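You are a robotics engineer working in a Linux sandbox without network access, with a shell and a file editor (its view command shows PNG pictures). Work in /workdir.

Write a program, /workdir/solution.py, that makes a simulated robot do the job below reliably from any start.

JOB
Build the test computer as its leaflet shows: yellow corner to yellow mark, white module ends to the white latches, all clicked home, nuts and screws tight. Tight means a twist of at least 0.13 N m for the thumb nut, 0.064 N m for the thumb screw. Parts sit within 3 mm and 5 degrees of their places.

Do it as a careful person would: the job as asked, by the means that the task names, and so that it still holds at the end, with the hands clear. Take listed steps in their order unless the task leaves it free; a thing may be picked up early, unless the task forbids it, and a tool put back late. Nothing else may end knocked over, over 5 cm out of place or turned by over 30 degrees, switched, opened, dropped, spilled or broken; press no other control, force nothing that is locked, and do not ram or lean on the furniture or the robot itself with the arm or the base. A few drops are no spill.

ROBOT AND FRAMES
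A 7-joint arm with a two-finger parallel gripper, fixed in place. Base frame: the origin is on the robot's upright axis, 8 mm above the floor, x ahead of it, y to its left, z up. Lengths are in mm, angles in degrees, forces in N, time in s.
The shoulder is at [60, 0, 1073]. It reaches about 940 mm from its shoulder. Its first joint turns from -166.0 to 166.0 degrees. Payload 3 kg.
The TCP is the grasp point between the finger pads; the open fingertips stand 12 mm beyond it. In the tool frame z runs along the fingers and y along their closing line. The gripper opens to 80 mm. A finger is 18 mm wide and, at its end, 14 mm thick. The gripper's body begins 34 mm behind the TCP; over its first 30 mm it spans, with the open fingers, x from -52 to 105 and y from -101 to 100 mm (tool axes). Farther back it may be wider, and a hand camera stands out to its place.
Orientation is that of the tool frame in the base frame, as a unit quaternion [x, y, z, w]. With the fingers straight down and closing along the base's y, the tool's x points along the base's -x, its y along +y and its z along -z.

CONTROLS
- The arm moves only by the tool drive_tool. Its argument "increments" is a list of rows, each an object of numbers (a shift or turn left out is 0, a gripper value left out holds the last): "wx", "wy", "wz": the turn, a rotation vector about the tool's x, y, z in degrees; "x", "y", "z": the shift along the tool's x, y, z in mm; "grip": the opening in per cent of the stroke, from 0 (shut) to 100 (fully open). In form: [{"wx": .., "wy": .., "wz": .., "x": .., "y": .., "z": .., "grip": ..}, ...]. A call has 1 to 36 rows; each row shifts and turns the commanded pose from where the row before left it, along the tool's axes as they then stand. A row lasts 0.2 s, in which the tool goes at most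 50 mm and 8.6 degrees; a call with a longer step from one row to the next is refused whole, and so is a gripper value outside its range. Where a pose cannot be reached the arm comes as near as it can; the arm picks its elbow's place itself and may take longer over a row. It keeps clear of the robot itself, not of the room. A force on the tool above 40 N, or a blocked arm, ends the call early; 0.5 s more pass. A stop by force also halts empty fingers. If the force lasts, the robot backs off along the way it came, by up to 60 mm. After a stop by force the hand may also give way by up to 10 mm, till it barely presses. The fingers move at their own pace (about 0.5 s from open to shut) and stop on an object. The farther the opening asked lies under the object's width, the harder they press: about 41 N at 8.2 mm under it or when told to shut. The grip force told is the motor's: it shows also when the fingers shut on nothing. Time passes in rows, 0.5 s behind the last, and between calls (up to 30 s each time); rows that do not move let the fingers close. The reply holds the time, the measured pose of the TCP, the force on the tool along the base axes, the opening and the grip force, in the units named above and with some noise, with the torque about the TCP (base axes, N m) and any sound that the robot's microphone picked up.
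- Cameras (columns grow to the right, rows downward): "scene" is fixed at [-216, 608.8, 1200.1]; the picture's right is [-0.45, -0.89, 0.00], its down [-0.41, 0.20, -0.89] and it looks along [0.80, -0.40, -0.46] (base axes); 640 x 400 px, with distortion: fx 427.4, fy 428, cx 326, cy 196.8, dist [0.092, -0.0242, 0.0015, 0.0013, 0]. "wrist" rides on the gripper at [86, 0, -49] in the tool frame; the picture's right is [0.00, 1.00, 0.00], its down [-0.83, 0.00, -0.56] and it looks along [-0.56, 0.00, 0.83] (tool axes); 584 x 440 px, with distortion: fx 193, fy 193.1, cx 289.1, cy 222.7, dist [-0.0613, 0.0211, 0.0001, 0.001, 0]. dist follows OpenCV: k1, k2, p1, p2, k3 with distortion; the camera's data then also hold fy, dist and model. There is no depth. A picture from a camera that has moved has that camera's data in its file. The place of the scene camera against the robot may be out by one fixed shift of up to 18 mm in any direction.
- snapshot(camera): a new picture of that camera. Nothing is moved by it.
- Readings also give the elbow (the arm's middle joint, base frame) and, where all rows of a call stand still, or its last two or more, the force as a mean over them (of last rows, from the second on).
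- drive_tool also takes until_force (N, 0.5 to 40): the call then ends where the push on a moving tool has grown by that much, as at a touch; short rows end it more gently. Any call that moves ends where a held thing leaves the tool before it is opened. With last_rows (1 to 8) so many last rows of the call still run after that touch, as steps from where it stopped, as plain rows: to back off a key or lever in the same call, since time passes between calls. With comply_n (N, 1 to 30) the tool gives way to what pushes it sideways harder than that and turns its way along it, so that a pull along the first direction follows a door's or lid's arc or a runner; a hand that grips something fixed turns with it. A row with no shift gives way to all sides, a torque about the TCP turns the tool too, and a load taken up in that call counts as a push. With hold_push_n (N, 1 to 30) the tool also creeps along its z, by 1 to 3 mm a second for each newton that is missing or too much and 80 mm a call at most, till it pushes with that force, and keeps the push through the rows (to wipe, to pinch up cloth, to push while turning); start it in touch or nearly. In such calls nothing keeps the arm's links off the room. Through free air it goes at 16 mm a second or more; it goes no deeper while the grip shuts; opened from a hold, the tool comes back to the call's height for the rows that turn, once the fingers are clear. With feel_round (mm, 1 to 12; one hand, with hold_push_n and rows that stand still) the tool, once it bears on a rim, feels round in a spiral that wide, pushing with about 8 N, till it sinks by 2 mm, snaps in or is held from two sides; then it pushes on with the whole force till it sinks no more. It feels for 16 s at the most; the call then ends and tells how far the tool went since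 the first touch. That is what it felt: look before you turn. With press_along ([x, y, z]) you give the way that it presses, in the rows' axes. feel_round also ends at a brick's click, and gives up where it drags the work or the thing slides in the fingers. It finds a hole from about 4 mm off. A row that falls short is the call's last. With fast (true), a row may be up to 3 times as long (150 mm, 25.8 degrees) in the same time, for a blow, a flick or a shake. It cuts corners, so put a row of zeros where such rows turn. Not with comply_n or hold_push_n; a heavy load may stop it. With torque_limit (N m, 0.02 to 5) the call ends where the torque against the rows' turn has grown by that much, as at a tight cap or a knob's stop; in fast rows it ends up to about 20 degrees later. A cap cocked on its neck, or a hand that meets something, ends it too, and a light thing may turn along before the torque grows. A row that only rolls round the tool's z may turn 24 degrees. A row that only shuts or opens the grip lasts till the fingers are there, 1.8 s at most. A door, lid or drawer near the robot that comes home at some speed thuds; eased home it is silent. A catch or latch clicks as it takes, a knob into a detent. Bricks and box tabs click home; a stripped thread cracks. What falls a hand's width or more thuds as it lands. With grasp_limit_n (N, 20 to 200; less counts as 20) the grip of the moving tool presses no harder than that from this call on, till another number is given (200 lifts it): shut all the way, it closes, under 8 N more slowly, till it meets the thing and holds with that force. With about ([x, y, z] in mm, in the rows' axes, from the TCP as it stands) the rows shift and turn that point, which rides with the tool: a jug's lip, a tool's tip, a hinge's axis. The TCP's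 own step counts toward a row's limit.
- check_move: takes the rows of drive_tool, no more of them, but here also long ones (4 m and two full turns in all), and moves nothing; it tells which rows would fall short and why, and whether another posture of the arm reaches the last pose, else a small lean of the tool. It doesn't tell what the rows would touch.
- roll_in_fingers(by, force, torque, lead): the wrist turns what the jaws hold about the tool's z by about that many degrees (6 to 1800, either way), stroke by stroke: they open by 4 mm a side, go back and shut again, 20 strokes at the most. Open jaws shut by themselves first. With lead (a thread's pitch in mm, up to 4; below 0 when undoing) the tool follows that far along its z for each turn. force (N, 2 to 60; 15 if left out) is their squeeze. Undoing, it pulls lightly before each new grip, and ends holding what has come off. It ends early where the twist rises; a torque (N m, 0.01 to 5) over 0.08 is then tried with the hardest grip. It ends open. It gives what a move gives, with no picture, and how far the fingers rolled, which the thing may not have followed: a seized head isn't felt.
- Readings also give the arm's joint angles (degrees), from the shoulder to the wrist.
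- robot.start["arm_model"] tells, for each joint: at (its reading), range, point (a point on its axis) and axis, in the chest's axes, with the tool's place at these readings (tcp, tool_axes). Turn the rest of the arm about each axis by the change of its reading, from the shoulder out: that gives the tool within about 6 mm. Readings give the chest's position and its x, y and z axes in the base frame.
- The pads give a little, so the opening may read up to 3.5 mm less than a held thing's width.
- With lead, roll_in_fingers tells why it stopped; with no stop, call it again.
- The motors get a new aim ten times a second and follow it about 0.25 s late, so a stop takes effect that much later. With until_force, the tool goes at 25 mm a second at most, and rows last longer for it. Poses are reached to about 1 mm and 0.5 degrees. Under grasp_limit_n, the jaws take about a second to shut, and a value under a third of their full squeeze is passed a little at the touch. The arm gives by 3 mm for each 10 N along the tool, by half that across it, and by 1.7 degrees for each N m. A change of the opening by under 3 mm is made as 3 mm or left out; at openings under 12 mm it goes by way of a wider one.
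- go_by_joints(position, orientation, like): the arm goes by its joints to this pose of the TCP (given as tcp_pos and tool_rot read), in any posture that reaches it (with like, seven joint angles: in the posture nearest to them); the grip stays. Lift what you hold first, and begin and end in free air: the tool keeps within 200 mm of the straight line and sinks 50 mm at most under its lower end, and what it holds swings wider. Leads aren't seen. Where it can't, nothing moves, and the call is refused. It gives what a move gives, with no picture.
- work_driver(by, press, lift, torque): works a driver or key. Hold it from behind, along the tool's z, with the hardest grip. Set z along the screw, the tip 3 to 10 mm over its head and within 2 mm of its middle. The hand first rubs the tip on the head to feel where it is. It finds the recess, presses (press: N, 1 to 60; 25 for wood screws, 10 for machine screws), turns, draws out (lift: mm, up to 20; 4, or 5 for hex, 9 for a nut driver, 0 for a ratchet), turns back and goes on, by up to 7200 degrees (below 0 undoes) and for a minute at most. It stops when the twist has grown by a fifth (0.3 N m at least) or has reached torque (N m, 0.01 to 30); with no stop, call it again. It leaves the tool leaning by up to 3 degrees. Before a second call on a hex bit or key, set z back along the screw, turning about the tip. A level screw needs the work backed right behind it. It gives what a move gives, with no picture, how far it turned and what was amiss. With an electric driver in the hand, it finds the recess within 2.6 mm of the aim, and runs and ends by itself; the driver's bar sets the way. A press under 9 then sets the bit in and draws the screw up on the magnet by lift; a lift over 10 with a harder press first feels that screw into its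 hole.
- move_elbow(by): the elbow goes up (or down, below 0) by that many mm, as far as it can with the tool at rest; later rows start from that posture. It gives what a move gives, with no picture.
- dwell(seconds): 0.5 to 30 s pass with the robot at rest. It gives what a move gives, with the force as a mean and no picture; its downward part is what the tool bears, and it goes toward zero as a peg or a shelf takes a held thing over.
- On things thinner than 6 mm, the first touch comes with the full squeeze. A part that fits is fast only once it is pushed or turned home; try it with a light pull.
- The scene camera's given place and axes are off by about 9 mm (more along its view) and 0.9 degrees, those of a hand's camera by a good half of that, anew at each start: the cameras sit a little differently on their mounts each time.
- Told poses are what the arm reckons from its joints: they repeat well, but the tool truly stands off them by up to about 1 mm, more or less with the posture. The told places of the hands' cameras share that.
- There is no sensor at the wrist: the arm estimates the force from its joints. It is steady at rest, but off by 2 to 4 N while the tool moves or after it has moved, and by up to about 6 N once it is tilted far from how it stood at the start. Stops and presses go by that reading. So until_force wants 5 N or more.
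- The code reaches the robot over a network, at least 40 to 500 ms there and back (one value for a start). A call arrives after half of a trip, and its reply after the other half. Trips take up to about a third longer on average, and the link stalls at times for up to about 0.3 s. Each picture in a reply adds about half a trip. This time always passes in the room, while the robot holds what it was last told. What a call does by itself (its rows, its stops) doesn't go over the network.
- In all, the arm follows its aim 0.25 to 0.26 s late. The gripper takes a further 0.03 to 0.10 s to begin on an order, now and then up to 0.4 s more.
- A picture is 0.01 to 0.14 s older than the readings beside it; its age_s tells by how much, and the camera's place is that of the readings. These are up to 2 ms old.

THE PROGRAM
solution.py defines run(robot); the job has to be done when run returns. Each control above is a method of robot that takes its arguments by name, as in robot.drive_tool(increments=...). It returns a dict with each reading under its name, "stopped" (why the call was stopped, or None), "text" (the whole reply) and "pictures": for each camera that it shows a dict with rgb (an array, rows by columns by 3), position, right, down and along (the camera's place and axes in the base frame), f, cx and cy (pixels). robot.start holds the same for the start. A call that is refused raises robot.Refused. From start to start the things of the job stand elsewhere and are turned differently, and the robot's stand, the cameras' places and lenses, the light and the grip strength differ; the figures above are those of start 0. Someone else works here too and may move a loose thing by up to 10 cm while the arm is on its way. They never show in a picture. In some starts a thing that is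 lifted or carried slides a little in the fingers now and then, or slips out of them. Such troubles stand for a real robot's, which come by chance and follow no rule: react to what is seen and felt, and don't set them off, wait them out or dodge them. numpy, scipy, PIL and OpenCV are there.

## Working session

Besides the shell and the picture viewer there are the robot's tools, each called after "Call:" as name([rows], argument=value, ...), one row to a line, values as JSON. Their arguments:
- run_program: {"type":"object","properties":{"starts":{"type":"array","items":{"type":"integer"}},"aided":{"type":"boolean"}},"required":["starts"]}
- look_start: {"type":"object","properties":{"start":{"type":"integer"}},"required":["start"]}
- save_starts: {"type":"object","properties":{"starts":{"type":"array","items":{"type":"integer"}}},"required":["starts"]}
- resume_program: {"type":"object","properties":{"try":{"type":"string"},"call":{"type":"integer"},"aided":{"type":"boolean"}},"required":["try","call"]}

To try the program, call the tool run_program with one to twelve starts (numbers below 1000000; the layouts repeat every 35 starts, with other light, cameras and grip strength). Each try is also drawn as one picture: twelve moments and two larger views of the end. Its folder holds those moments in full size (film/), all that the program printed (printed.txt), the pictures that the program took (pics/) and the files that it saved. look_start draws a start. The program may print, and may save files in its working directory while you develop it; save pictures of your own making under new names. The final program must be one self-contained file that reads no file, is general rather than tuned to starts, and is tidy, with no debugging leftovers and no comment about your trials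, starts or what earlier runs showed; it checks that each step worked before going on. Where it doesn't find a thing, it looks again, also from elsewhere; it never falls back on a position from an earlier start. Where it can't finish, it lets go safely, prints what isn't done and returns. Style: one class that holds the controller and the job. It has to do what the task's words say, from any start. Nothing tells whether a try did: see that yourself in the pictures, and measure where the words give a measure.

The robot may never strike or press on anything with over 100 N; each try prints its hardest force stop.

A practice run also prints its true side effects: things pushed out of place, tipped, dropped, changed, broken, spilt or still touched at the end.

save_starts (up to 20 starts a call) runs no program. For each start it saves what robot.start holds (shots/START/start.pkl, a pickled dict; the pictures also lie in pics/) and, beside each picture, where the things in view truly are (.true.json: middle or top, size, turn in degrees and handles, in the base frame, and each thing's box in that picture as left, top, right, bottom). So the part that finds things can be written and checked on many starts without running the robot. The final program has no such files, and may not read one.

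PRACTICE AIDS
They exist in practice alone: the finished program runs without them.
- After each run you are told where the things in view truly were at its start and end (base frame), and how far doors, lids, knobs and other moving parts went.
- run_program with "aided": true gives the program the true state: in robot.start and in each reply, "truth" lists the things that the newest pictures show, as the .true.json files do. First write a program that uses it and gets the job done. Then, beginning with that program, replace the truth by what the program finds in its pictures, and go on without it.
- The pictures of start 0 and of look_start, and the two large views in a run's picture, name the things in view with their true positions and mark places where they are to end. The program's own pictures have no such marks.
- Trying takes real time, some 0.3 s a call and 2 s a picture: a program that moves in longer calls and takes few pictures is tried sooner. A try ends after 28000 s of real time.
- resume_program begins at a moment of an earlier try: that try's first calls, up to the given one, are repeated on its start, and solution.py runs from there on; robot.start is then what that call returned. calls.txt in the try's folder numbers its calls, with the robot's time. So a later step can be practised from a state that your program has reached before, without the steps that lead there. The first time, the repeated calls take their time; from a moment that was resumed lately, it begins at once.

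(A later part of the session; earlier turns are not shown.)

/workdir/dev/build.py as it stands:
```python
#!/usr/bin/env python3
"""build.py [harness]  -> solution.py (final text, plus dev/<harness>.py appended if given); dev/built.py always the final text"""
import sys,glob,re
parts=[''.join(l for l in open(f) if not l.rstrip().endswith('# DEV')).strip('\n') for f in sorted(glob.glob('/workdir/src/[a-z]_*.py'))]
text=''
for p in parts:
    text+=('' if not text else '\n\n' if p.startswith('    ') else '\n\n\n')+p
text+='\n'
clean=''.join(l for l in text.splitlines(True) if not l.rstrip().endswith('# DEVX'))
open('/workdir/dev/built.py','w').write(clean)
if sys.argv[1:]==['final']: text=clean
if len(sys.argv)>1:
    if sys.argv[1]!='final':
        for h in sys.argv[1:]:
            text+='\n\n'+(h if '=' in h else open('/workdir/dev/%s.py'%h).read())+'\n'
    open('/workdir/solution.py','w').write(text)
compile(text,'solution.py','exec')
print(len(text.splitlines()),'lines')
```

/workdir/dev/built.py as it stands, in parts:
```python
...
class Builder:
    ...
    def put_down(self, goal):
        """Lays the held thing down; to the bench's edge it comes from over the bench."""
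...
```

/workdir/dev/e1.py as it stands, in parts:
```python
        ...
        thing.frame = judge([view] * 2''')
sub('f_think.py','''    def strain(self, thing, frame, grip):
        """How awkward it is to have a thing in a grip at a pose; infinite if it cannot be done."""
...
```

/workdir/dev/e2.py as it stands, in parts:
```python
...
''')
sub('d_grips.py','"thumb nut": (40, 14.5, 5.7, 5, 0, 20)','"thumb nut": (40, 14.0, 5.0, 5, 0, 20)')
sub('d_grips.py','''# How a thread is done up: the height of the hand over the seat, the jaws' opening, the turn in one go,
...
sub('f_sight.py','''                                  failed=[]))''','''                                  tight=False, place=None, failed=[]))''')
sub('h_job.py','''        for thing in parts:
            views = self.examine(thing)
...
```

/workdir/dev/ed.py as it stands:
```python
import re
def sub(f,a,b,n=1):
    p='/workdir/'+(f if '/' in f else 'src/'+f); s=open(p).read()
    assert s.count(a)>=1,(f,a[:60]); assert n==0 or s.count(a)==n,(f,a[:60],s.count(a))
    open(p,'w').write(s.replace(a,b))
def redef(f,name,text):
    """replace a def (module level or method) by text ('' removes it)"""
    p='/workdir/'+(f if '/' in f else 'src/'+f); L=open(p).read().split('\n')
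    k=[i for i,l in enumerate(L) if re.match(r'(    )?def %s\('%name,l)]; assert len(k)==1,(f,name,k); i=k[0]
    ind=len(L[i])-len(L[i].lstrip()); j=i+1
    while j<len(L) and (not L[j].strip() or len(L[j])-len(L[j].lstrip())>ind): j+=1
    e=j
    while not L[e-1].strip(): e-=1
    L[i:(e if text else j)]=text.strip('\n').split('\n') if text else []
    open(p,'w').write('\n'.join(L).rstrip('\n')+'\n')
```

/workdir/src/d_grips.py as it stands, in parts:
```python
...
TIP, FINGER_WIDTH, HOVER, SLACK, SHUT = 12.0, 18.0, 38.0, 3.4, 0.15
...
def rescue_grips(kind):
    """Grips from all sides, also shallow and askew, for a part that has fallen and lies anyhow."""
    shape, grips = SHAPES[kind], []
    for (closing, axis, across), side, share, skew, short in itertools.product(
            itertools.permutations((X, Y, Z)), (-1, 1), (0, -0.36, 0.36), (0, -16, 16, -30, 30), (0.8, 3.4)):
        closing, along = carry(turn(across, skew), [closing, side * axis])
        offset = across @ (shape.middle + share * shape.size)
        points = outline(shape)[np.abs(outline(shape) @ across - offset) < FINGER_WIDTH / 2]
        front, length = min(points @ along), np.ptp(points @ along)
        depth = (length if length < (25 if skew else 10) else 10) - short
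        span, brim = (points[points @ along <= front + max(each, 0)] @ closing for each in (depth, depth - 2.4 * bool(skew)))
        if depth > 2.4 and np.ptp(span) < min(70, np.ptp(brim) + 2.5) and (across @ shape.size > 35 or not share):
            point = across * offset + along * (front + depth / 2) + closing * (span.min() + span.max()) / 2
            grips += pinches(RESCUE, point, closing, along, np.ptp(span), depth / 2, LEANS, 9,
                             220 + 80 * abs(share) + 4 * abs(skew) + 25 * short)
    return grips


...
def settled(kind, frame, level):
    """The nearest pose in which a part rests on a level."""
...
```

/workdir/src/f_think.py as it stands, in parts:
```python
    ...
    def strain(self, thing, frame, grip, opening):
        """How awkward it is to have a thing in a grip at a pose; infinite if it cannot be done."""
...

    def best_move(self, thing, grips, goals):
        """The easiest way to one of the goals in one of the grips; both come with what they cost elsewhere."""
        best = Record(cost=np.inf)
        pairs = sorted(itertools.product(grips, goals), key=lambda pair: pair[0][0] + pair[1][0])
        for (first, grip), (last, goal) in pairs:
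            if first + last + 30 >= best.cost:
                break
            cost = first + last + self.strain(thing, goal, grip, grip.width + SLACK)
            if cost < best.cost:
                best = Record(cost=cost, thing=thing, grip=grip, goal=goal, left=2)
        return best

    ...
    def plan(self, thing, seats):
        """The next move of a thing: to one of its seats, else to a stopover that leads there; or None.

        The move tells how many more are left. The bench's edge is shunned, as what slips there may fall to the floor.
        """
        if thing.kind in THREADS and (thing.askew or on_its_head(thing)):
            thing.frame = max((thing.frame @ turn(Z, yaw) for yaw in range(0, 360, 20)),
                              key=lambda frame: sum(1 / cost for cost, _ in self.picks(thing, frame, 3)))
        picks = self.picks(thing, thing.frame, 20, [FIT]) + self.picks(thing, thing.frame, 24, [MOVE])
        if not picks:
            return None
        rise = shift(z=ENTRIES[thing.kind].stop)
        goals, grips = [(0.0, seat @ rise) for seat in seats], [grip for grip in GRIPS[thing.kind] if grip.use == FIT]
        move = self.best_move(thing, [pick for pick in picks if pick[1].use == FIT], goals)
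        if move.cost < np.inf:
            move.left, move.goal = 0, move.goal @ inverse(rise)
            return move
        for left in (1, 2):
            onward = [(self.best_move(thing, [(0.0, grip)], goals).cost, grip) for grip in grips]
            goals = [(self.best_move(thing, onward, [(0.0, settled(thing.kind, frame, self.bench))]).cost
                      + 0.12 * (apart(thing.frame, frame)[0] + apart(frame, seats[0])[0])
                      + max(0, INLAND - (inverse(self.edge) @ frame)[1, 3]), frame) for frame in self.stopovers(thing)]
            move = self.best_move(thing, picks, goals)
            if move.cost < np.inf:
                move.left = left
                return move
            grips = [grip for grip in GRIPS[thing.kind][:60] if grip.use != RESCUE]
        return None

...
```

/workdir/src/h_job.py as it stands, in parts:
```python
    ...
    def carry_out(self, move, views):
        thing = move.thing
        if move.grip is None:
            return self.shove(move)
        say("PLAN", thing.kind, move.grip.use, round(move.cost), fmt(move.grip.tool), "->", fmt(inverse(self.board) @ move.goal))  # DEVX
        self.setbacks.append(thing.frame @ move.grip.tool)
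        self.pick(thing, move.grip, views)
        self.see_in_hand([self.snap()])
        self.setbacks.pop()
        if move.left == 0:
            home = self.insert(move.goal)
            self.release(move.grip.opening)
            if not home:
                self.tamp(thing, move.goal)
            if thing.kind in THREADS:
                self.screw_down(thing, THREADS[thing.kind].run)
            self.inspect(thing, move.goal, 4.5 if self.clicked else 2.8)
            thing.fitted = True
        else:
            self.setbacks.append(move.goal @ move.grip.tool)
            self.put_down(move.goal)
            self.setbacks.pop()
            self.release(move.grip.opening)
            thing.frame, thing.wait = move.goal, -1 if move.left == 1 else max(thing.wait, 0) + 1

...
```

```bash
cd /workdir/dev; export OMP_NUM_THREADS=1 OPENBLAS_NUM_THREADS=1
cat > e4.py <<'E'
from ed import *
sub('d_grips.py','''        if depth > 2.4 and np.ptp(span) < min(70, np.ptp(brim) + 2.5) and (across @ shape.size > 35 or not share):
''','''        if (depth > 2.4 and np.ptp(span) < min(70, np.ptp(brim) + 2.5) and abs(skew) * length < 750
                and (across @ shape.size > 35 or not share)):
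''')
sub('f_think.py','''    def best_move(self, thing, grips, goals):
        """The easiest way to one of the goals in one of the grips; both come with what they cost elsewhere."""''','''    def best_move(self, thing, grips, goals, taking=False):
        """The easiest way to leave, or take, a thing at one of the goals in one of the grips, which all come with costs."""''')
sub('f_think.py','''self.strain(thing, goal, grip, grip.width + SLACK)''','''self.strain(thing, goal, grip, grip.opening if taking else grip.width + SLACK)''')
sub('f_think.py','''[(0.0, settled(thing.kind, frame, self.bench))]).cost''','''[(0.0, settled(thing.kind, frame, self.bench))], True).cost''')
sub('h_job.py','''            self.put_down(move.goal)
            self.setbacks.pop()
''','''            self.put_down(move.goal)
            if not thing.wait:
                self.setbacks.pop()
''')
E
python3 e4.py; cd ..; python3 dev/build.py; cd dev; timeout 570 python3 t80.py 26 0 30 7 4 32 2>&1 | tail
```

```text
2404 lines
26 sou>592
0 nut>>846
30 net>1053 net=347
7 net>829 net=363
32 net>786 net=267
4 net>762 net=250
```

```bash
cd /workdir; cat dev/h_base.py dev/h_full.py; cat dev/M.sh; cp -r src bak/src_048
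```

```text
import pickle, time, traceback, os, warnings
warnings.simplefilter('ignore', UserWarning)
np.set_printoptions(suppress=True, precision=2, linewidth=200)
def fmt(F):
    return '%s ypr %s' % (np.round(F[:3, 3], 1), np.round(Rotation.from_matrix(F[:3, :3]).as_euler('ZYX', degrees=True), 1))
class Spy:
    """wraps the robot: counts calls, logs them, stores pictures"""
    def __init__(s, robot, n0=0):
        s._r = robot; s.start = robot.start; s.Refused = robot.Refused; s.n = n0; s.log = open('log.txt', 'w'); s.owner = None; s.t0 = time.time(); s.t = 0
        s.truth = robot.start.get('truth')
    def __getattr__(s, name):
        f = getattr(s._r, name)
        def call(**kw):
            s.n += 1
            try: r = f(**kw)
            except s.Refused as e:
                s.log.write('%d %s REFUSED %s\n' % (s.n, name, e)); s.log.flush(); raise
            s.t = r.get('t', s.t)
            k = {a: (b if a != 'increments' else '%d rows grip %s' % (len(b), b[-1].get('grip'))) for a, b in kw.items()}
            skip = ('text', 'pictures', 'truth', 'elbow', 'chest position', 'chest axes', 'tool_rot', 'taken', "joints allow a turn about the tool's z of")
            s.log.write('%d [%.0f] %s %s -> %s\n' % (s.n, time.time() - s.t0, name, k, {a: b for a, b in r.items() if a not in skip and b is not None})); s.log.flush()
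            if name == 'snapshot':
                s.truth = r.get('truth'); o = s.owner
                pic = dict(r['pictures'][kw['camera']]); pic['rgb'] = cv2.imencode('.png', pic['rgb'])[1]
                pickle.dump(dict(n=s.n, cam=kw['camera'], pic=pic, truth=s.truth, opening=o.opening, held=o.held and (o.held.kind, o.held.grip)), open('shots.pkl', 'ab'))
            return r
        return call
def say(*a):
    SPY.log.write('# %d t=%.0f ' % (SPY.n, SPY.t) + ' '.join(str(x) for x in a) + '\n'); SPY.log.flush()
def state(b):
    d = {k: v for k, v in vars(b).items() if k not in ('robot', 'overview', 'covers', 'reading', 'views') and not callable(v)}
    d['things'] = [Record(**{**vars(t), 'shape': None}) for t in b.things]; d['held'] = next((c for c, t in zip(d['things'], b.things) if t is b.held), None)
    d['scene'] = b.scene and Record(eye=b.scene.eye, gains=b.scene.gains)
    d['reading'] = {k: v for k, v in b.reading.items() if k != 'pictures'}
    return d
def checkpoint(b, tag):
    say('CHECKPOINT', tag); pickle.dump(state(b), open('cp_%d.pkl' % SPY.n, 'wb'))
def begin(robot, cp=None):
    global SPY
    SPY = Spy(robot, int(cp.split('_')[-1]) if cp else 0)
    if cp:
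        b = Builder.__new__(Builder); vars(b).update(pickle.load(open('/workdir/runs/%s.pkl' % cp, 'rb'))); b.robot = SPY; b.overview = []; b.covers = {}; b.views = []; b.setbacks = getattr(b, 'setbacks', [])
        for t in b.things: t.shape = SHAPES[t.kind]; t.doubted = False; t.mishaps = getattr(t, 'mishaps', 0)
        if 'tcp_pos' in robot.start: b.note(robot.start)
    else:
        b = Builder(SPY)
    SPY.owner = b
    return b
TN = {'stick in its stand': 'boot stick', 'processor on its stand': 'processor', 'memory module': 'long memory module'}
def err(t, frame=None):
    c = carry(t.frame if frame is None else frame, t.shape.middle)
    T = [x for x in SPY.truth or [] if x['name'] == TN.get(t.kind, t.kind)]
    if not T: return ''
    x = min(T, key=lambda x: norm(c - x['centre']))
    return 'ERR %s yaw %s tilt %s z %s' % (np.round(c - x['centre'], 1), x['yaw'], x['tilt'], x['foot_top_z'])
def get(b, kind, k=0): return [t for t in b.things if t.kind == kind][k]
def rep(b, tag, goal=None):
    r = b.reading; F = b.tool @ b.held.grip if b.held else b.tool
    say(tag, fmt(inverse(b.board if goal is None else goal) @ F), 'F', r.get('mean force', r['force']), 'T', r['ft_torque'], 'op', r['opening'], {k: v for k, v in r.items() if k not in ('t', 'tcp_pos', 'tool_rot', 'force', 'mean force', 'ft_torque', 'opening', 'grip_force', 'joint angles', 'elbow', 'chest position', 'chest axes', 'text', 'pictures', 'truth', 'stops so far', "joints allow a turn about the tool's z of") and v is not None and not k.startswith('stopped ')})
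def slid(tool, f, t):
    s = step_of(inverse(tool) @ f @ inverse(t.grip)); return '%.1f %.1f %.1fd' % (s[0], s[2], np.degrees(s[4]))
def run(robot):
    b = begin(robot); b.build(); say('END', b.todo)
#!/bin/bash
# M.sh RUN [from to]: only lines with trouble, and the one after
python3 /workdir/dev/L.py "$@" | sed -E 's/\[[a-z_, ]*\]//g; s/ cp[0-9]+$//; s/the force on the tool passed its limit at/LIM/; s/\(the readings are from after the stop\)//; s/row [0-9]+: //' | grep -A1 -E '!|FAILED|SHOVE|GIVE' | grep -v '^--' | cut -c1-${W:-300}
```

```bash
cd /workdir; python3 dev/build.py h_base h_full; df -h /workdir | tail -1; du -sh runs
```

```text
2473 lines
/dev/vda        252G   23G   59G  28% /
20G	runs
```

Call:
run_program(starts=[245,271,275,252,249,277,259,268,279,247])

```text
start 245: the program ran to its end; ended at 2725 s after 1191 calls; force stops 0; side effects: none; picture: runs/048_start245/film.png
truly, at the start (base frame, mm): processor middle [530.0, 195.0, 760.0], turned -21.0 degrees; heat sink middle [736.0, 142.0, 765.0], turned -171.0 degrees; thumb nut middle [418.0, 189.0, 754.0], turned -160.0 degrees; thumb nut middle [812.0, 214.0, 754.0], turned 80.0 degrees; cooler fan middle [673.0, 1.0, 753.0], turned 96.0 degrees; long memory module middle [677.0, 343.0, 770.0], turned -45.0 degrees; long memory module middle [696.0, 325.0, 770.0], turned -45.0 degrees; long memory module middle [714.0, 307.0, 770.0], turned -45.0 degrees; long memory module middle [733.0, 288.0, 770.0], turned -45.0 degrees; graphics card middle [322.0, 677.0, 785.0], turned -50.0 degrees; network card middle [103.0, 545.0, 750.0], turned -67.0 degrees; sound card middle [269.0, 749.0, 785.0], turned -50.0 degrees; thumb screw middle [277.0, 552.0, 752.0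], turned -49.0 degrees; thumb screw middle [486.0, 699.0, 752.0], turned -136.0 degrees; thumb screw middle [221.0, 478.0, 752.0], turned 177.0 degrees; boot stick middle [559.0, 103.0, 772.0], turned -49.0 degrees
truly, at the end (base frame, mm): heat sink middle [472.0, 366.0, 795.0], turned 133.0 degrees; thumb nut middle [511.0, 401.0, 796.0], turned -19.0 degrees; thumb nut middle [435.0, 330.0, 796.0], turned -27.0 degrees; cooler fan middle [472.0, 366.0, 818.0], turned -47.0 degrees; long memory module middle [515.0, 320.0, 789.0], turned -47.0 degrees; long memory module middle [431.0, 411.0, 789.0], turned -47.0 degrees; long memory module middle [416.0, 427.0, 789.0], turned -47.0 degrees; long memory module middle [530.0, 304.0, 789.0], turned -47.0 degrees; graphics card middle [441.0, 494.0, 804.0], turned -47.0 degrees; network card middle [424.0, 529.0, 804.0], turned -47.0 degrees; sound card middle [393.0, 555.0, 804.0], turned -47.0 degrees; thumb screw middle [444.0, 602.0, 843.0], turned -25.0 degrees; thumb screw middle [471.0, 573.0, 843.0], turned -16.0 degrees; thumb screw middle [498.0, 544.0, 843.0], turned -30.0 degrees; boot stick middle [404.0, 301.0, 794.0], turned 133.0 degrees; mainboard test frame middle [446.0, 415.0, 791.0], turned -47.0 degrees

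start 271: the program ran to its end; ended at 2957 s after 1207 calls; force stops 0; side effects: none; picture: runs/048_start271/film.png
truly, at the start (base frame, mm): processor middle [595.0, -75.0, 749.0], turned -64.0 degrees; heat sink middle [910.0, -39.0, 755.0], turned 39.0 degrees; thumb nut middle [456.0, 39.0, 743.0], turned 38.0 degrees; thumb nut middle [509.0, -30.0, 743.0], turned -1.0 degrees; cooler fan middle [645.0, -151.0, 742.0], turned -167.0 degrees; long memory module middle [708.0, 20.0, 759.0], turned -63.0 degrees; long memory module middle [720.0, -4.0, 759.0], turned -63.0 degrees; long memory module middle [732.0, -27.0, 759.0], turned -63.0 degrees; long memory module middle [744.0, -50.0, 759.0], turned -63.0 degrees; graphics card middle [517.0, 480.0, 775.0], turned -56.0 degrees; network card middle [501.0, 523.0, 774.0], turned -56.0 degrees; sound card middle [467.0, 335.0, 751.0], turned -48.0 degrees; thumb screw middle [311.0, 275.0, 741.0], turned -57.0 degrees; thumb screw middle [271.0, 366.0, 741.0], turned 16.0 degrees; thumb screw middle [395.0, 151.0, 741.0], turned -78.0 degrees; boot stick middle [745.0, -140.0, 761.0], turned -36.0 degrees
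truly, at the end (base frame, mm): heat sink middle [587.0, 142.0, 784.0], turned -56.0 degrees; thumb nut middle [544.0, 112.0, 786.0], turned -105.0 degrees; thumb nut middle [631.0, 170.0, 786.0], turned 146.0 degrees; cooler fan middle [587.0, 142.0, 808.0], turned 124.0 degrees; long memory module middle [622.0, 90.0, 778.0], turned -56.0 degrees; long memory module middle [553.0, 193.0, 778.0], turned -56.0 degrees; long memory module middle [540.0, 211.0, 778.0], turned -56.0 degrees; long memory module middle [634.0, 72.0, 778.0], turned -56.0 degrees; graphics card middle [576.0, 273.0, 793.0], turned -56.0 degrees; network card middle [564.0, 310.0, 793.0], turned -56.0 degrees; sound card middle [538.0, 341.0, 793.0], turned -56.0 degrees; thumb screw middle [596.0, 380.0, 833.0], turned -25.0 degrees; thumb screw middle [618.0, 346.0, 833.0], turned -39.0 degrees; thumb screw middle [640.0, 313.0, 833.0], turned -58.0 degrees; boot stick middle [509.0, 88.0, 783.0], turned 124.0 degrees; mainboard test frame middle [568.0, 195.0, 780.0], turned -56.0 degrees

start 275: the program ran to its end; ended at 2864 s after 1378 calls; force stops 0; side effects: none; picture: runs/048_start275/film.png
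truly, at the start (base frame, mm): processor middle [424.0, 168.0, 763.0], turned -32.0 degrees; heat sink middle [674.0, 187.0, 768.0], turned -120.0 degrees; thumb nut middle [278.0, 240.0, 756.0], turned 136.0 degrees; thumb nut middle [664.0, 456.0, 756.0], turned -5.0 degrees; cooler fan middle [657.0, 58.0, 755.0], turned 10.0 degrees; long memory module middle [521.0, 293.0, 772.0], turned -25.0 degrees; long memory module middle [544.0, 282.0, 772.0], turned -25.0 degrees; long memory module middle [568.0, 271.0, 772.0], turned -25.0 degrees; long memory module middle [592.0, 261.0, 772.0], turned -25.0 degrees; graphics card middle [183.0, 569.0, 762.0], turned 147.0 degrees; network card middle [331.0, 643.0, 753.0], turned 152.0 degrees; sound card middle [189.0, 709.0, 759.0], turned 54.0 degrees; thumb screw middle [61.0, 391.0, 754.0], turned -112.0 degrees; thumb screw middle [30.0, 541.0, 754.0], turned 5.0 degrees; thumb screw middle [-111.0, 570.0, 754.0], turned 173.0 degrees; boot stick middle [519.0, 106.0, 775.0], turned -23.0 degrees
truly, at the end (base frame, mm): heat sink middle [373.0, 366.0, 797.0], turned 147.0 degrees; thumb nut middle [400.0, 410.0, 799.0], turned 55.0 degrees; thumb nut middle [343.0, 323.0, 799.0], turned 123.0 degrees; cooler fan middle [373.0, 366.0, 821.0], turned -33.0 degrees; long memory module middle [320.0, 400.0, 791.0], turned -33.0 degrees; long memory module middle [424.0, 332.0, 792.0], turned -33.0 degrees; long memory module middle [302.0, 412.0, 791.0], turned -33.0 degrees; long memory module middle [442.0, 320.0, 791.0], turned -33.0 degrees; graphics card middle [310.0, 483.0, 807.0], turned -33.0 degrees; network card middle [285.0, 513.0, 807.0], turned -33.0 degrees; sound card middle [249.0,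 531.0, 807.0], turned -33.0 degrees; thumb screw middle [287.0, 589.0, 846.0], turned 38.0 degrees; thumb screw middle [354.0, 545.0, 846.0], turned 11.0 degrees; thumb screw middle [321.0, 567.0, 846.0], turned 37.0 degrees; boot stick middle [320.0, 287.0, 796.0], turned -34.0 degrees; mainboard test frame middle [334.0, 408.0, 794.0], turned -33.0 degrees

start 252: the program ran to its end; ended at 2852 s after 1324 calls; force stops 0; side effects: none; picture: runs/048_start252/film.png
truly, at the start (base frame, mm): processor middle [637.0, 187.0, 753.0], turned -59.0 degrees; heat sink middle [821.0, 208.0, 758.0], turned 162.0 degrees; thumb nut middle [542.0, 190.0, 747.0], turned -96.0 degrees; thumb nut middle [681.0, -11.0, 747.0], turned -116.0 degrees; cooler fan middle [703.0, 99.0, 746.0], turned 129.0 degrees; long memory module middle [669.0, 318.0, 763.0], turned -45.0 degrees; long memory module middle [688.0, 299.0, 763.0], turned -45.0 degrees; long memory module middle [706.0, 281.0, 763.0], turned -45.0 degrees; long memory module middle [725.0, 263.0, 763.0], turned -45.0 degrees; graphics card middle [262.0, 611.0, 778.0], turned -44.0 degrees; network card middle [396.0, 624.0, 754.0], turned 134.0 degrees; sound card middle [202.0, 678.0, 778.0], turned -44.0 degrees; thumb screw middle [41.0, 539.0, 745.0], turned 72.0 degrees; thumb screw middle [302.0, 534.0, 745.0], turned 54.0 degrees; thumb screw middle [179.0, 443.0, 745.0], turned 151.0 degrees; boot stick middle [610.0, 25.0, 765.0], turned -53.0 degrees
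truly, at the end (base frame, mm): heat sink middle [470.0, 346.0, 788.0], turned -42.0 degrees; thumb nut middle [434.0, 308.0, 790.0], turned -144.0 degrees; thumb nut middle [504.0, 385.0, 790.0], turned -20.0 degrees; cooler fan middle [470.0, 346.0, 812.0], turned 138.0 degrees; long memory module middle [408.0, 404.0, 782.0], turned -42.0 degrees; long memory module middle [424.0, 389.0, 782.0], turned -42.0 degrees; long memory module middle [515.0, 305.0, 782.0], turned -42.0 degrees; long memory module middle [531.0, 290.0, 782.0], turned -42.0 degrees; graphics card middle [428.0, 472.0, 797.0], turned -43.0 degrees; network card middle [407.0, 505.0, 797.0], turned -42.0 degrees; sound card middle [374.0, 529.0, 797.0], turned -42.0 degrees; thumb screw middle [421.0, 580.0, 837.0], turned 17.0 degrees; thumb screw middle [451.0, 553.0, 837.0], turned -10.0 degrees; thumb screw middle [480.0, 526.0, 837.0], turned 115.0 degrees; boot stick middle [405.0, 277.0, 787.0], turned -42.0 degrees; mainboard test frame middle [438.0, 394.0, 784.0], turned -42.0 degrees

start 249: the program ran to its end; ended at 2812 s after 1247 calls; force stops 0; side effects: none; picture: runs/048_start249/film.png
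truly, at the start (base frame, mm): processor middle [458.0, 265.0, 761.0], turned -4.0 degrees; heat sink middle [668.0, 411.0, 766.0], turned -105.0 degrees; thumb nut middle [510.0, 324.0, 755.0], turned 105.0 degrees; thumb nut middle [687.0, 249.0, 755.0], turned -154.0 degrees; cooler fan middle [611.0, 329.0, 754.0], turned -35.0 degrees; long memory module middle [487.0, 487.0, 771.0], turned -7.0 degrees; long memory module middle [513.0, 484.0, 771.0], turned -7.0 degrees; long memory module middle [539.0, 481.0, 771.0], turned -7.0 degrees; long memory module middle [565.0, 478.0, 771.0], turned -7.0 degrees; graphics card middle [37.0, 589.0, 786.0], turned -13.0 degrees; network card middle [83.0, 561.0, 757.0], turned -13.0 degrees; sound card middle [-49.0, 615.0, 786.0], turned -13.0 degrees; thumb screw middle [336.0, 662.0, 753.0], turned 105.0 degrees; thumb screw middle [162.0, 312.0, 753.0], turned 71.0 degrees; thumb screw middle [-137.0, 519.0, 753.0], turned 138.0 degrees; boot stick middle [570.0, 245.0, 773.0], turned 4.0 degrees
truly, at the end (base frame, mm): heat sink middle [313.0, 439.0, 796.0], turned -13.0 degrees; thumb nut middle [300.0, 389.0, 797.0], turned -113.0 degrees; thumb nut middle [324.0, 490.0, 797.0], turned 96.0 degrees; cooler fan middle [313.0, 439.0, 819.0], turned -13.0 degrees; long memory module middle [230.0, 458.0, 790.0], turned -13.0 degrees; long memory module middle [394.0, 420.0, 790.0], turned -13.0 degrees; long memory module middle [373.0, 426.0, 790.0], turned -13.0 degrees; long memory module middle [252.0, 453.0, 790.0], turned -13.0 degrees; graphics card middle [214.0, 528.0, 805.0], turned -13.0 degrees; network card middle [180.0, 547.0, 805.0], turned -13.0 degrees; sound card middle [140.0, 551.0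, 805.0], turned -13.0 degrees; thumb screw middle [194.0, 610.0, 845.0], turned 78.0 degrees; thumb screw middle [233.0, 601.0, 844.0], turned -137.0 degrees; thumb screw middle [155.0, 619.0, 844.0], turned 41.0 degrees; boot stick middle [291.0, 347.0, 795.0], turned 167.0 degrees; mainboard test frame middle [262.0, 465.0, 792.0], turned -13.0 degrees

start 277: the program ran to its end; ended at 3041 s after 1219 calls; force stops 0; side effects: none; picture: runs/048_start277/film.png
truly, at the start (base frame, mm): processor middle [617.0, 290.0, 750.0], turned -16.0 degrees; heat sink middle [820.0, 427.0, 755.0], turned -124.0 degrees; thumb nut middle [723.0, 191.0, 744.0], turned 107.0 degrees; thumb nut middle [547.0, 259.0, 744.0], turned -33.0 degrees; cooler fan middle [744.0, 370.0, 743.0], turned 152.0 degrees; long memory module middle [616.0, 463.0, 759.0], turned -25.0 degrees; long memory module middle [639.0, 452.0, 759.0], turned -25.0 degrees; long memory module middle [663.0, 442.0, 759.0], turned -25.0 degrees; long memory module middle [686.0, 431.0, 759.0], turned -25.0 degrees; graphics card middle [257.0, 716.0, 775.0], turned -15.0 degrees; network card middle [134.0, 742.0, 748.0], turned 148.0 degrees; sound card middle [177.0, 744.0, 775.0], turned -15.0 degrees; thumb screw middle [147.0, 627.0, 742.0], turned -142.0 degrees; thumb screw middle [196.0, 411.0, 742.0], turned -13.0 degrees; thumb screw middle [78.0, 480.0, 742.0], turned 74.0 degrees; boot stick middle [626.0, 190.0, 762.0], turned -1.0 degrees
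truly, at the end (base frame, mm): heat sink middle [436.0, 450.0, 785.0], turned -30.0 degrees; thumb nut middle [461.0, 495.0, 786.0], turned -147.0 degrees; thumb nut middle [408.0, 405.0, 786.0], turned -170.0 degrees; cooler fan middle [435.0, 450.0, 808.0], turned -30.0 degrees; long memory module middle [507.0, 408.0, 778.0], turned -30.0 degrees; long memory module middle [362.0, 492.0, 778.0], turned -30.0 degrees; long memory module middle [381.0, 481.0, 779.0], turned -30.0 degrees; long memory module middle [488.0, 419.0, 779.0], turned -30.0 degrees; graphics card middle [367.0, 564.0, 794.0], turned -30.0 degrees; network card middle [340.0, 592.0, 794.0], turned -30.0 degrees; sound card middle [303.0, 608.0, 794.0], turned -30.0 degrees; thumb screw middle [372.0, 648.0, 833.0], turned 36.0 degrees; thumb screw middle [407.0, 628.0, 833.0], turned -54.0 degrees; thumb screw middle [338.0, 668.0, 833.0], turned 9.0 degrees; boot stick middle [387.0, 368.0, 784.0], turned -30.0 degrees; mainboard test frame middle [394.0, 490.0, 781.0], turned -30.0 degrees

start 259: the program ran to its end; ended at 3146 s after 1291 calls; force stops 0; side effects: none; picture: runs/048_start259/film.png
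truly, at the start (base frame, mm): processor middle [559.0, -14.0, 756.0], turned -81.0 degrees; heat sink middle [872.0, 59.0, 761.0], turned 127.0 degrees; thumb nut middle [602.0, -70.0, 749.0], turned 109.0 degrees; thumb nut middle [557.0, -93.0, 749.0], turned 46.0 degrees; cooler fan middle [664.0, -207.0, 748.0], turned -6.0 degrees; long memory module middle [678.0, 69.0, 765.0], turned -66.0 degrees; long memory module middle [689.0, 45.0, 765.0], turned -66.0 degrees; long memory module middle [699.0, 22.0, 765.0], turned -66.0 degrees; long memory module middle [710.0, -2.0, 765.0], turned -66.0 degrees; graphics card middle [704.0, 264.0, 751.0], turned -82.0 degrees; network card middle [355.0, 480.0, 746.0], turned 105.0 degrees; sound card middle [471.0, 576.0, 781.0], turned -36.0 degrees; thumb screw middle [610.0, 451.0, 747.0], turned -18.0 degrees; thumb screw middle [626.0, 361.0, 747.0], turned -51.0 degrees; thumb screw middle [322.0, 340.0, 747.0], turned 10.0 degrees; boot stick middle [577.0, -146.0, 768.0], turned -74.0 degrees
truly, at the end (base frame, mm): heat sink middle [534.0, 165.0, 791.0], turned -57.0 degrees; thumb nut middle [578.0, 192.0, 792.0], turned -34.0 degrees; thumb nut middle [490.0, 136.0, 792.0], turned -101.0 degrees; cooler fan middle [534.0, 165.0, 814.0], turned 123.0 degrees; long memory module middle [580.0, 94.0, 784.0], turned -57.0 degrees; long memory module middle [488.0, 235.0, 784.0], turned -57.0 degrees; long memory module middle [568.0, 112.0, 785.0], turned -57.0 degrees; long memory module middle [500.0, 216.0, 785.0], turned -57.0 degrees; graphics card middle [525.0, 296.0, 800.0], turned -57.0 degrees; network card middle [514.0, 333.0, 800.0], turned -57.0 degrees; sound card middle [488.0,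 364.0, 800.0], turned -57.0 degrees; thumb screw middle [590.0, 335.0, 839.0], turned -33.0 degrees; thumb screw middle [547.0, 402.0, 839.0], turned -2.0 degrees; thumb screw middle [568.0, 369.0, 839.0], turned -20.0 degrees; boot stick middle [454.0, 113.0, 790.0], turned 123.0 degrees; mainboard test frame middle [516.0, 218.0, 787.0], turned -57.0 degrees
truly, parts that move: mailer right inner wall turns from 90 (shut) to 0 (open) degrees: -0 at the start, -0 to -0 on the way, -0 at the end; mailer right front ear turns from 90 (shut) to 0 (open) degrees: -0 at the start, -0 to -0 on the way, -0 at the end

start 268: the program ran to its end; ended at 2785 s after 1264 calls; force stops 0; side effects: none; picture: runs/048_start268/film.png
truly, at the start (base frame, mm): processor middle [579.0, 57.0, 755.0], turned -15.0 degrees; heat sink middle [903.0, 195.0, 760.0], turned -44.0 degrees; thumb nut middle [409.0, 152.0, 748.0], turned 112.0 degrees; thumb nut middle [673.0, 129.0, 748.0], turned -47.0 degrees; cooler fan middle [734.0, 67.0, 747.0], turned 57.0 degrees; long memory module middle [759.0, 277.0, 764.0], turned -42.0 degrees; long memory module middle [778.0, 260.0, 764.0], turned -42.0 degrees; long memory module middle [798.0, 243.0, 764.0], turned -42.0 degrees; long memory module middle [817.0, 225.0, 764.0], turned -42.0 degrees; graphics card middle [330.0, 555.0, 780.0], turned -11.0 degrees; network card middle [288.0, 574.0, 780.0], turned -11.0 degrees; sound card middle [243.0, 578.0, 780.0], turned -11.0 degrees; thumb screw middle [254.0, 436.0, 746.0], turned -60.0 degrees; thumb screw middle [505.0, 514.0, 746.0], turned 88.0 degrees; thumb screw middle [171.0, 369.0, 746.0], turned 94.0 degrees; boot stick middle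 [671.0, 6.0, 767.0], turned -15.0 degrees
truly, at the end (base frame, mm): heat sink middle [519.0, 273.0, 790.0], turned -36.0 degrees; thumb nut middle [489.0, 230.0, 791.0], turned -86.0 degrees; thumb nut middle [550.0, 315.0, 791.0], turned -12.0 degrees; cooler fan middle [519.0, 273.0, 813.0], turned -36.0 degrees; long memory module middle [451.0, 321.0, 783.0], turned -36.0 degrees; long memory module middle [469.0, 309.0, 784.0], turned -36.0 degrees; long memory module middle [570.0, 236.0, 784.0], turned -36.0 degrees; long memory module middle [588.0, 224.0, 783.0], turned -36.0 degrees; graphics card middle [463.0, 392.0, 799.0], turned -36.0 degrees; network card middle [439.0, 423.0, 799.0], turned -35.0 degrees; sound card middle [403.0, 442.0, 799.0], turned -36.0 degrees; thumb screw middle [509.0, 452.0, 838.0], turned 84.0 degrees; thumb screw middle [444.0, 499.0, 838.0], turned 49.0 degrees; thumb screw middle [477.0, 475.0, 838.0], turned -10.0 degrees; boot stick middle [464.0, 195.0, 789.0], turned 144.0 degrees; mainboard test frame middle [483.0, 316.0, 786.0], turned -36.0 degrees

start 279: the program ran to its end; ended at 3151 s after 1214 calls; force stops 1, the hardest at 40 N; side effects: none; picture: runs/048_start279/film.png
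truly, at the start (base frame, mm): processor middle [616.0, 176.0, 760.0], turned -32.0 degrees; heat sink middle [851.0, 223.0, 765.0], turned -6.0 degrees; thumb nut middle [335.0, 290.0, 753.0], turned -113.0 degrees; thumb nut middle [720.0, 173.0, 753.0], turned -77.0 degrees; cooler fan middle [824.0, 70.0, 752.0], turned -142.0 degrees; long memory module middle [702.0, 347.0, 769.0], turned -39.0 degrees; long memory module middle [723.0, 331.0, 769.0], turned -39.0 degrees; long memory module middle [743.0, 315.0, 769.0], turned -39.0 degrees; long memory module middle [763.0, 299.0, 769.0], turned -39.0 degrees; graphics card middle [307.0, 617.0, 785.0], turned -58.0 degrees; network card middle [292.0, 661.0, 785.0], turned -58.0 degrees; sound card middle [264.0, 696.0, 785.0], turned -58.0 degrees; thumb screw middle [521.0, 719.0, 751.0], turned -132.0 degrees; thumb screw middle [175.0, 457.0, 751.0], turned 120.0 degrees; thumb screw middle [570.0, 568.0, 751.0], turned -82.0 degrees; boot stick middle [641.0, 60.0, 772.0], turned -30.0 degrees
truly, at the end (base frame, mm): heat sink middle [511.0, 359.0, 795.0], turned -40.0 degrees; thumb nut middle [478.0, 319.0, 796.0], turned 158.0 degrees; thumb nut middle [545.0, 399.0, 796.0], turned 100.0 degrees; cooler fan middle [511.0, 359.0, 818.0], turned 140.0 degrees; long memory module middle [559.0, 319.0, 789.0], turned -40.0 degrees; long memory module middle [464.0, 399.0, 789.0], turned -40.0 degrees; long memory module middle [447.0, 413.0, 788.0], turned -40.0 degrees; long memory module middle [576.0, 305.0, 789.0], turned -40.0 degrees; graphics card middle [464.0, 482.0, 804.0], turned -40.0 degrees; network card middle [442.0, 515.0, 804.0], turned -40.0 degrees; sound card middle [409.0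, 537.0, 804.0], turned -40.0 degrees; thumb screw middle [454.0, 590.0, 843.0], turned -34.0 degrees; thumb screw middle [515.0, 539.0, 843.0], turned -14.0 degrees; thumb screw middle [484.0, 564.0, 843.0], turned 145.0 degrees; boot stick middle [451.0, 286.0, 794.0], turned -40.0 degrees; mainboard test frame middle [478.0, 405.0, 791.0], turned -40.0 degrees

start 247: the program ran to its end; ended at 3271 s after 1415 calls; force stops 0; side effects: none; picture: runs/048_start247/film.png
truly, at the start (base frame, mm): processor middle [521.0, 28.0, 748.0], turned -47.0 degrees; heat sink middle [774.0, 48.0, 753.0], turned -47.0 degrees; thumb nut middle [813.0, 173.0, 742.0], turned 74.0 degrees; thumb nut middle [858.0, 26.0, 742.0], turned -93.0 degrees; cooler fan middle [681.0, -71.0, 741.0], turned 82.0 degrees; long memory module middle [659.0, 173.0, 758.0], turned -47.0 degrees; long memory module middle [677.0, 154.0, 758.0], turned -47.0 degrees; long memory module middle [695.0, 135.0, 758.0], turned -47.0 degrees; long memory module middle [712.0, 116.0, 758.0], turned -47.0 degrees; graphics card middle [124.0, 385.0, 744.0], turned -75.0 degrees; network card middle [203.0, 513.0, 745.0], turned -138.0 degrees; sound card middle [390.0, 567.0, 742.0], turned -158.0 degrees; thumb screw middle [267.0, 371.0, 740.0], turned -125.0 degrees; thumb screw middle [127.0, 528.0, 740.0], turned 96.0 degrees; thumb screw middle [366.0, 449.0, 740.0], turned -63.0 degrees; boot stick middle [582.0, -53.0, 760.0], turned -47.0 degrees
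truly, at the end (base frame, mm): heat sink middle [488.0, 233.0, 783.0], turned 132.0 degrees; thumb nut middle [449.0, 199.0, 785.0], turned -147.0 degrees; thumb nut middle [526.0, 269.0, 785.0], turned 65.0 degrees; cooler fan middle [488.0, 233.0, 807.0], turned 132.0 degrees; long memory module middle [431.0, 296.0, 777.0], turned -48.0 degrees; long memory module middle [446.0, 280.0, 777.0], turned -48.0 degrees; long memory module middle [529.0, 188.0, 777.0], turned -48.0 degrees; long memory module middle [544.0, 172.0, 777.0], turned -48.0 degrees; graphics card middle [457.0, 363.0, 792.0], turned -48.0 degrees; network card middle [440.0, 398.0, 792.0], turned -47.0 degrees; sound card middle [409.0, 424.0, 792.0], turned -47.0 degrees; thumb screw middle [488.0, 442.0, 832.0], turned -176.0 degrees; thumb screw middle [461.0, 471.0, 832.0], turned 103.0 degrees; thumb screw middle [515.0, 412.0, 832.0], turned -15.0 degrees; boot stick middle [418.0, 170.0, 782.0], turned -48.0 degrees; mainboard test frame middle [461.0, 284.0, 779.0], turned -48.0 degrees
```

```bash
cd /workdir; for d in runs/048_*; do r=$(basename $d); echo "== $r: $(cat $d/printed.txt | head -3)"; W=220 bash dev/M.sh $r; grep -E "DEAD|GO HOME|BOARD MOVED|END " $d/log.txt | cut -c1-160; done
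```

```text
== 048_start245: 
# 1191 t=2725 END [[], [], [], [], [], [], [], []]
== 048_start247: 
107:sink2.31@384,81,-22 FIT42(0,0,31;180,0,180)->55,-5 h0.01 110:! the sink is not where it was 
120:sink1.81@393,169,-22 129:sink2.18@393,168,-22 FIT43(0,0,31;0,0,180)->55,-5 h1.44 c55.8/56 154:p1e(0.2,-0.1,-0.1) I1.61(-0.1,-0.3,-0.1)
1183:screw1.0@-191,-88,-15 MOVE197(-8,2,12;-104,0,-90)->-198,-33 h1.94 c24.1/25.0 <thud> 1193:! the held thing left the tool
1203:screw1.27@-239,-24,-16 1212:screw1.1@-238,-24,-14 MOVE193(-6,0,12;-90,-0,-90)->-213,182 h1.81 c24.5/25.0
# 472 t=1177 BOARD MOVED [-0.7  0.4  0. ] ypr [-0.  0.  0.]
# 934 t=1969 GO HOME
# 1092 t=2238 BOARD MOVED [ 0.9 -0.4  0. ] ypr [-0.  0. -0.]
# 1415 t=3270 END [[], [], [], [], [], [], [], []]
== 048_start249: 
902:screw1.67@-62,-150,-15 MOVE195(-8,0,17;180,-76,0)->-198,-31 h0.0 905:! the screw is not where it was 
915:screw1.26@-412,-22,-15 MOVE221(-9,0,21;180,53,180)->-197,194 h1.46 c12.7/13.8
# 1247 t=2812 END [[], [], [], [], [], [], [], []]
== 048_start252: 
334:nut1.01@456,-142,-13 MOVE211(-6,-2,15;104,0,90)->213,-51 h1.69 c29.4/30.0 <thud> 344:! the held thing left the tool
354:nut1.2@303,-33,-12 363:nut1.24@303,-33,-10 MOVE245(-7,0,26;180,64,180)->228,-81 h1.04 c16.8/17.6 <thud> 373:! the held thing left the tool
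383:nut1.07@240,-19,-14 392:nut1.14@240,-19,-14 MOVE171(-4,0,23;0,90,0)->213,-66 h0.68 c16.5/17.6
1070:screw1.38@-237,-132,-15 MOVE176(-9,0,21;180,64,180)->-227,151 h0.0 1073:! the screw is not where it was 
1084:screw1.1@-196,34,-15 MOVE259(-8,-2,12;-76,0,-90)->-325,173 h1.44 c23.8/25.0
# 1324 t=2852 END [[], [], [], [], [], [], [], []]
== 048_start259: 
105:sink3.25@326,221,-22 MOVE119(-1,0,30;180,15,180)->315,196 h0.07 108:! the sink is not where it was 
118:sink3.1@380,206,-22 127:sink2.97@380,206,-22 MOVE123(1,0,30;180,-15,180)->315,196 h2.56 c56.0/56
822:net4.34@-343,-8,-18 MOVE344(11,20,26;105,0,-90)->-343,-162 h3.28 c51.8/52.9 <thud> 832:! the held thing left the tool
842:net4.98@-348,-24,-18 MOVE344(11,20,26;105,0,-90)->-373,-162 h3.23 c51.8/52.9
994:screw1.39@-48,181,-15 994:SHOVE screw False 176 [44. 12.] 80 [-118.6 193.1 27.8] ypr [-101.2 -26.1 146.5]
1009:screw1.44@-21,174,-15 MOVE472(-8,-2,14;105,17,94)->-230,23 h1.25 c24.4/26.4
# 1291 t=3146 END [[], [], [], [], [], [], [], []]
== 048_start268: 
922:screw1.09@-103,194,-15 922:SHOVE screw False 164 [44. 12.] 75 [-161.2 178.7 -3.4] ypr [ 100.4 24.6 -179.6]
938:screw1.34@-71,198,-15 938:SHOVE screw False 249 [46. -0.] 80 [-62.4 183.2 31.3] ypr [ -89.6 -9.3 -140.5] 943:! the force on the tool changed by as much as was asked
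954:screw1.4@-61,198,-15 963:screw1.31@-61,198,-15 963:SHOVE screw False 284 [46. -0.] 79 [-117.2 184.8 29.6] ypr [-93.7 -8.6 143.6]
978:screw1.45@-46,194,-16 978:SHOVE screw False 139 [46. -0.] 77 [-25.1 181.4 -0.4] ypr [ -86.8 -7.7 -179.8]
993:screw1.52@-3,186,-15 MOVE236(-8,0,17;180,-76,0)->-341,193 h1.22 c12.5/13.8
# 1264 t=2784 END [[], [], [], [], [], [], [], []]
== 048_start271: 
# 1207 t=2956 END [[], [], [], [], [], [], [], []]
== 048_start275: 
# 1378 t=2864 END [[], [], [], [], [], [], [], []]
== 048_start277: 
# 1219 t=3040 END [[], [], [], [], [], [], [], []]
== 048_start279: 
1012:screw1.17@-26,184,-16 1012:SHOVE screw False 75 [40. 23.] 78 [-12.2 180. -0.6] ypr [ -90.7 -4.7 -173.3]
1030:screw1.32@-5,214,-16 MOVE527(-6,0,13;90,18,90)->366,23 h1.16 c24.8/26.4
# 1214 t=3150 END [[], [], [], [], [], [], [], []]
```

View /workdir/runs/048_start247/film.png

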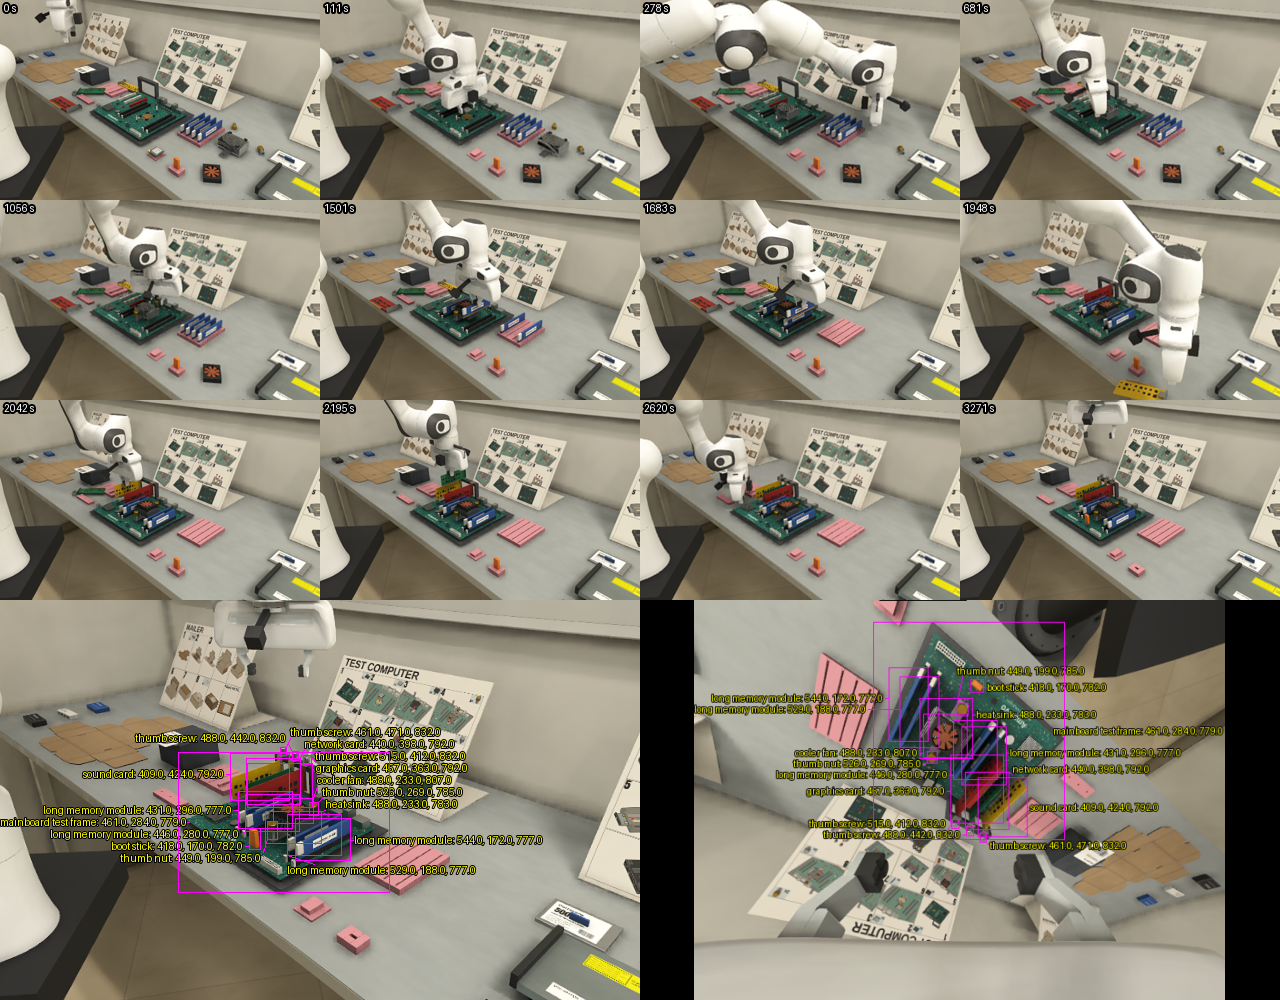

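```bash
cd /workdir; grep -l -i crack runs/04[4-8]*/log.txt; for d in runs/048_*; do echo -n "$(basename $d) "; grep -E "^# .*rolled" $d/log.txt | grep -c "torque asked"; done | tr '\n' ' '; echo
python3 - <<'E'
import ast,re,collections
t=open('dev/built.py').read()
tree=ast.parse(t)
names=collections.Counter(re.findall(r'[A-Za-z_][A-Za-z_0-9]*',t))
defs=[]
for n in ast.walk(tree):
    if isinstance(n,ast.FunctionDef):
        if names[n.name]<2: print('unused def',n.name)
        src=ast.get_source_segment(t,n); c=collections.Counter(re.findall(r'[A-Za-z_][A-Za-z_0-9]*',src))
        for a in n.args.args:
            if c[a.arg]<2: print('unused arg',n.name,a.arg)
        st={x.id for x in ast.walk(n) if isinstance(x,ast.Name) and isinstance(x.ctx,ast.Store)}
        ld={x.id for x in ast.walk(n) if isinstance(x,ast.Name) and isinstance(x.ctx,ast.Load)}
        for u in st-ld-{'_'}: print('unused local',n.name,u)
for n in tree.body:
    if isinstance(n,ast.Assign):
        for x in ast.walk(n.targets[0]):
            if isinstance(x,ast.Name) and names[x.id]<2: print('unused global',x.id)
print('long lines',sum(len(l)>125 for l in t.splitlines()),max(map(len,t.splitlines())))
print([l for l in t.splitlines() if re.search(r'say\(|DEV|checkpoint|dbg|truth|open\(|pickle|print\(',l)])
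E
grep -n '#' dev/built.py | grep -v -- '-----' | cut -c1-170
```

```text
048_start245 10 048_start247 9 048_start249 9 048_start252 8 048_start259 8 048_start268 9 048_start271 8 048_start275 10 048_start277 9 048_start279 10 
unused def __init__
unused arg lowest self
unused local sight score
long lines 20 138
['                    print(f"A {thing.kind} is as tight as the fingers get it, but its twist was not confirmed.")', '            print(f"Not finished ({trouble}). Still to be fitted: {\', \'.join(kind for step in self.todo for kind, _ in step)}.")']
165:# Hue range in degrees and saturation range of each paint, after white balance.
613:# The board's frame: origin in the middle of its top face, y toward the screw rail, z up.
1171:# How a part goes in. Heights over its seat: to come in at, at which it meets it and at which it stops. Then how far
1172:# it has to sink to be surely in, how far aside the rim can be felt, how many places to try, the push in N,
1173:# the half length of a slot, and the turn after which it fits again.
1181:# How a thread is done up: the height of the hand over the seat, the jaws' opening, the turn in one go, the turn
1182:# right after setting it on (both nuts are run down before either is tightened, so the heat sink stays level),
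1183:# and the twists in N m that it must and that it should get.
1187:# The leaflet's steps, as kinds of parts and their places; within a step the kinds may come in any order.
```

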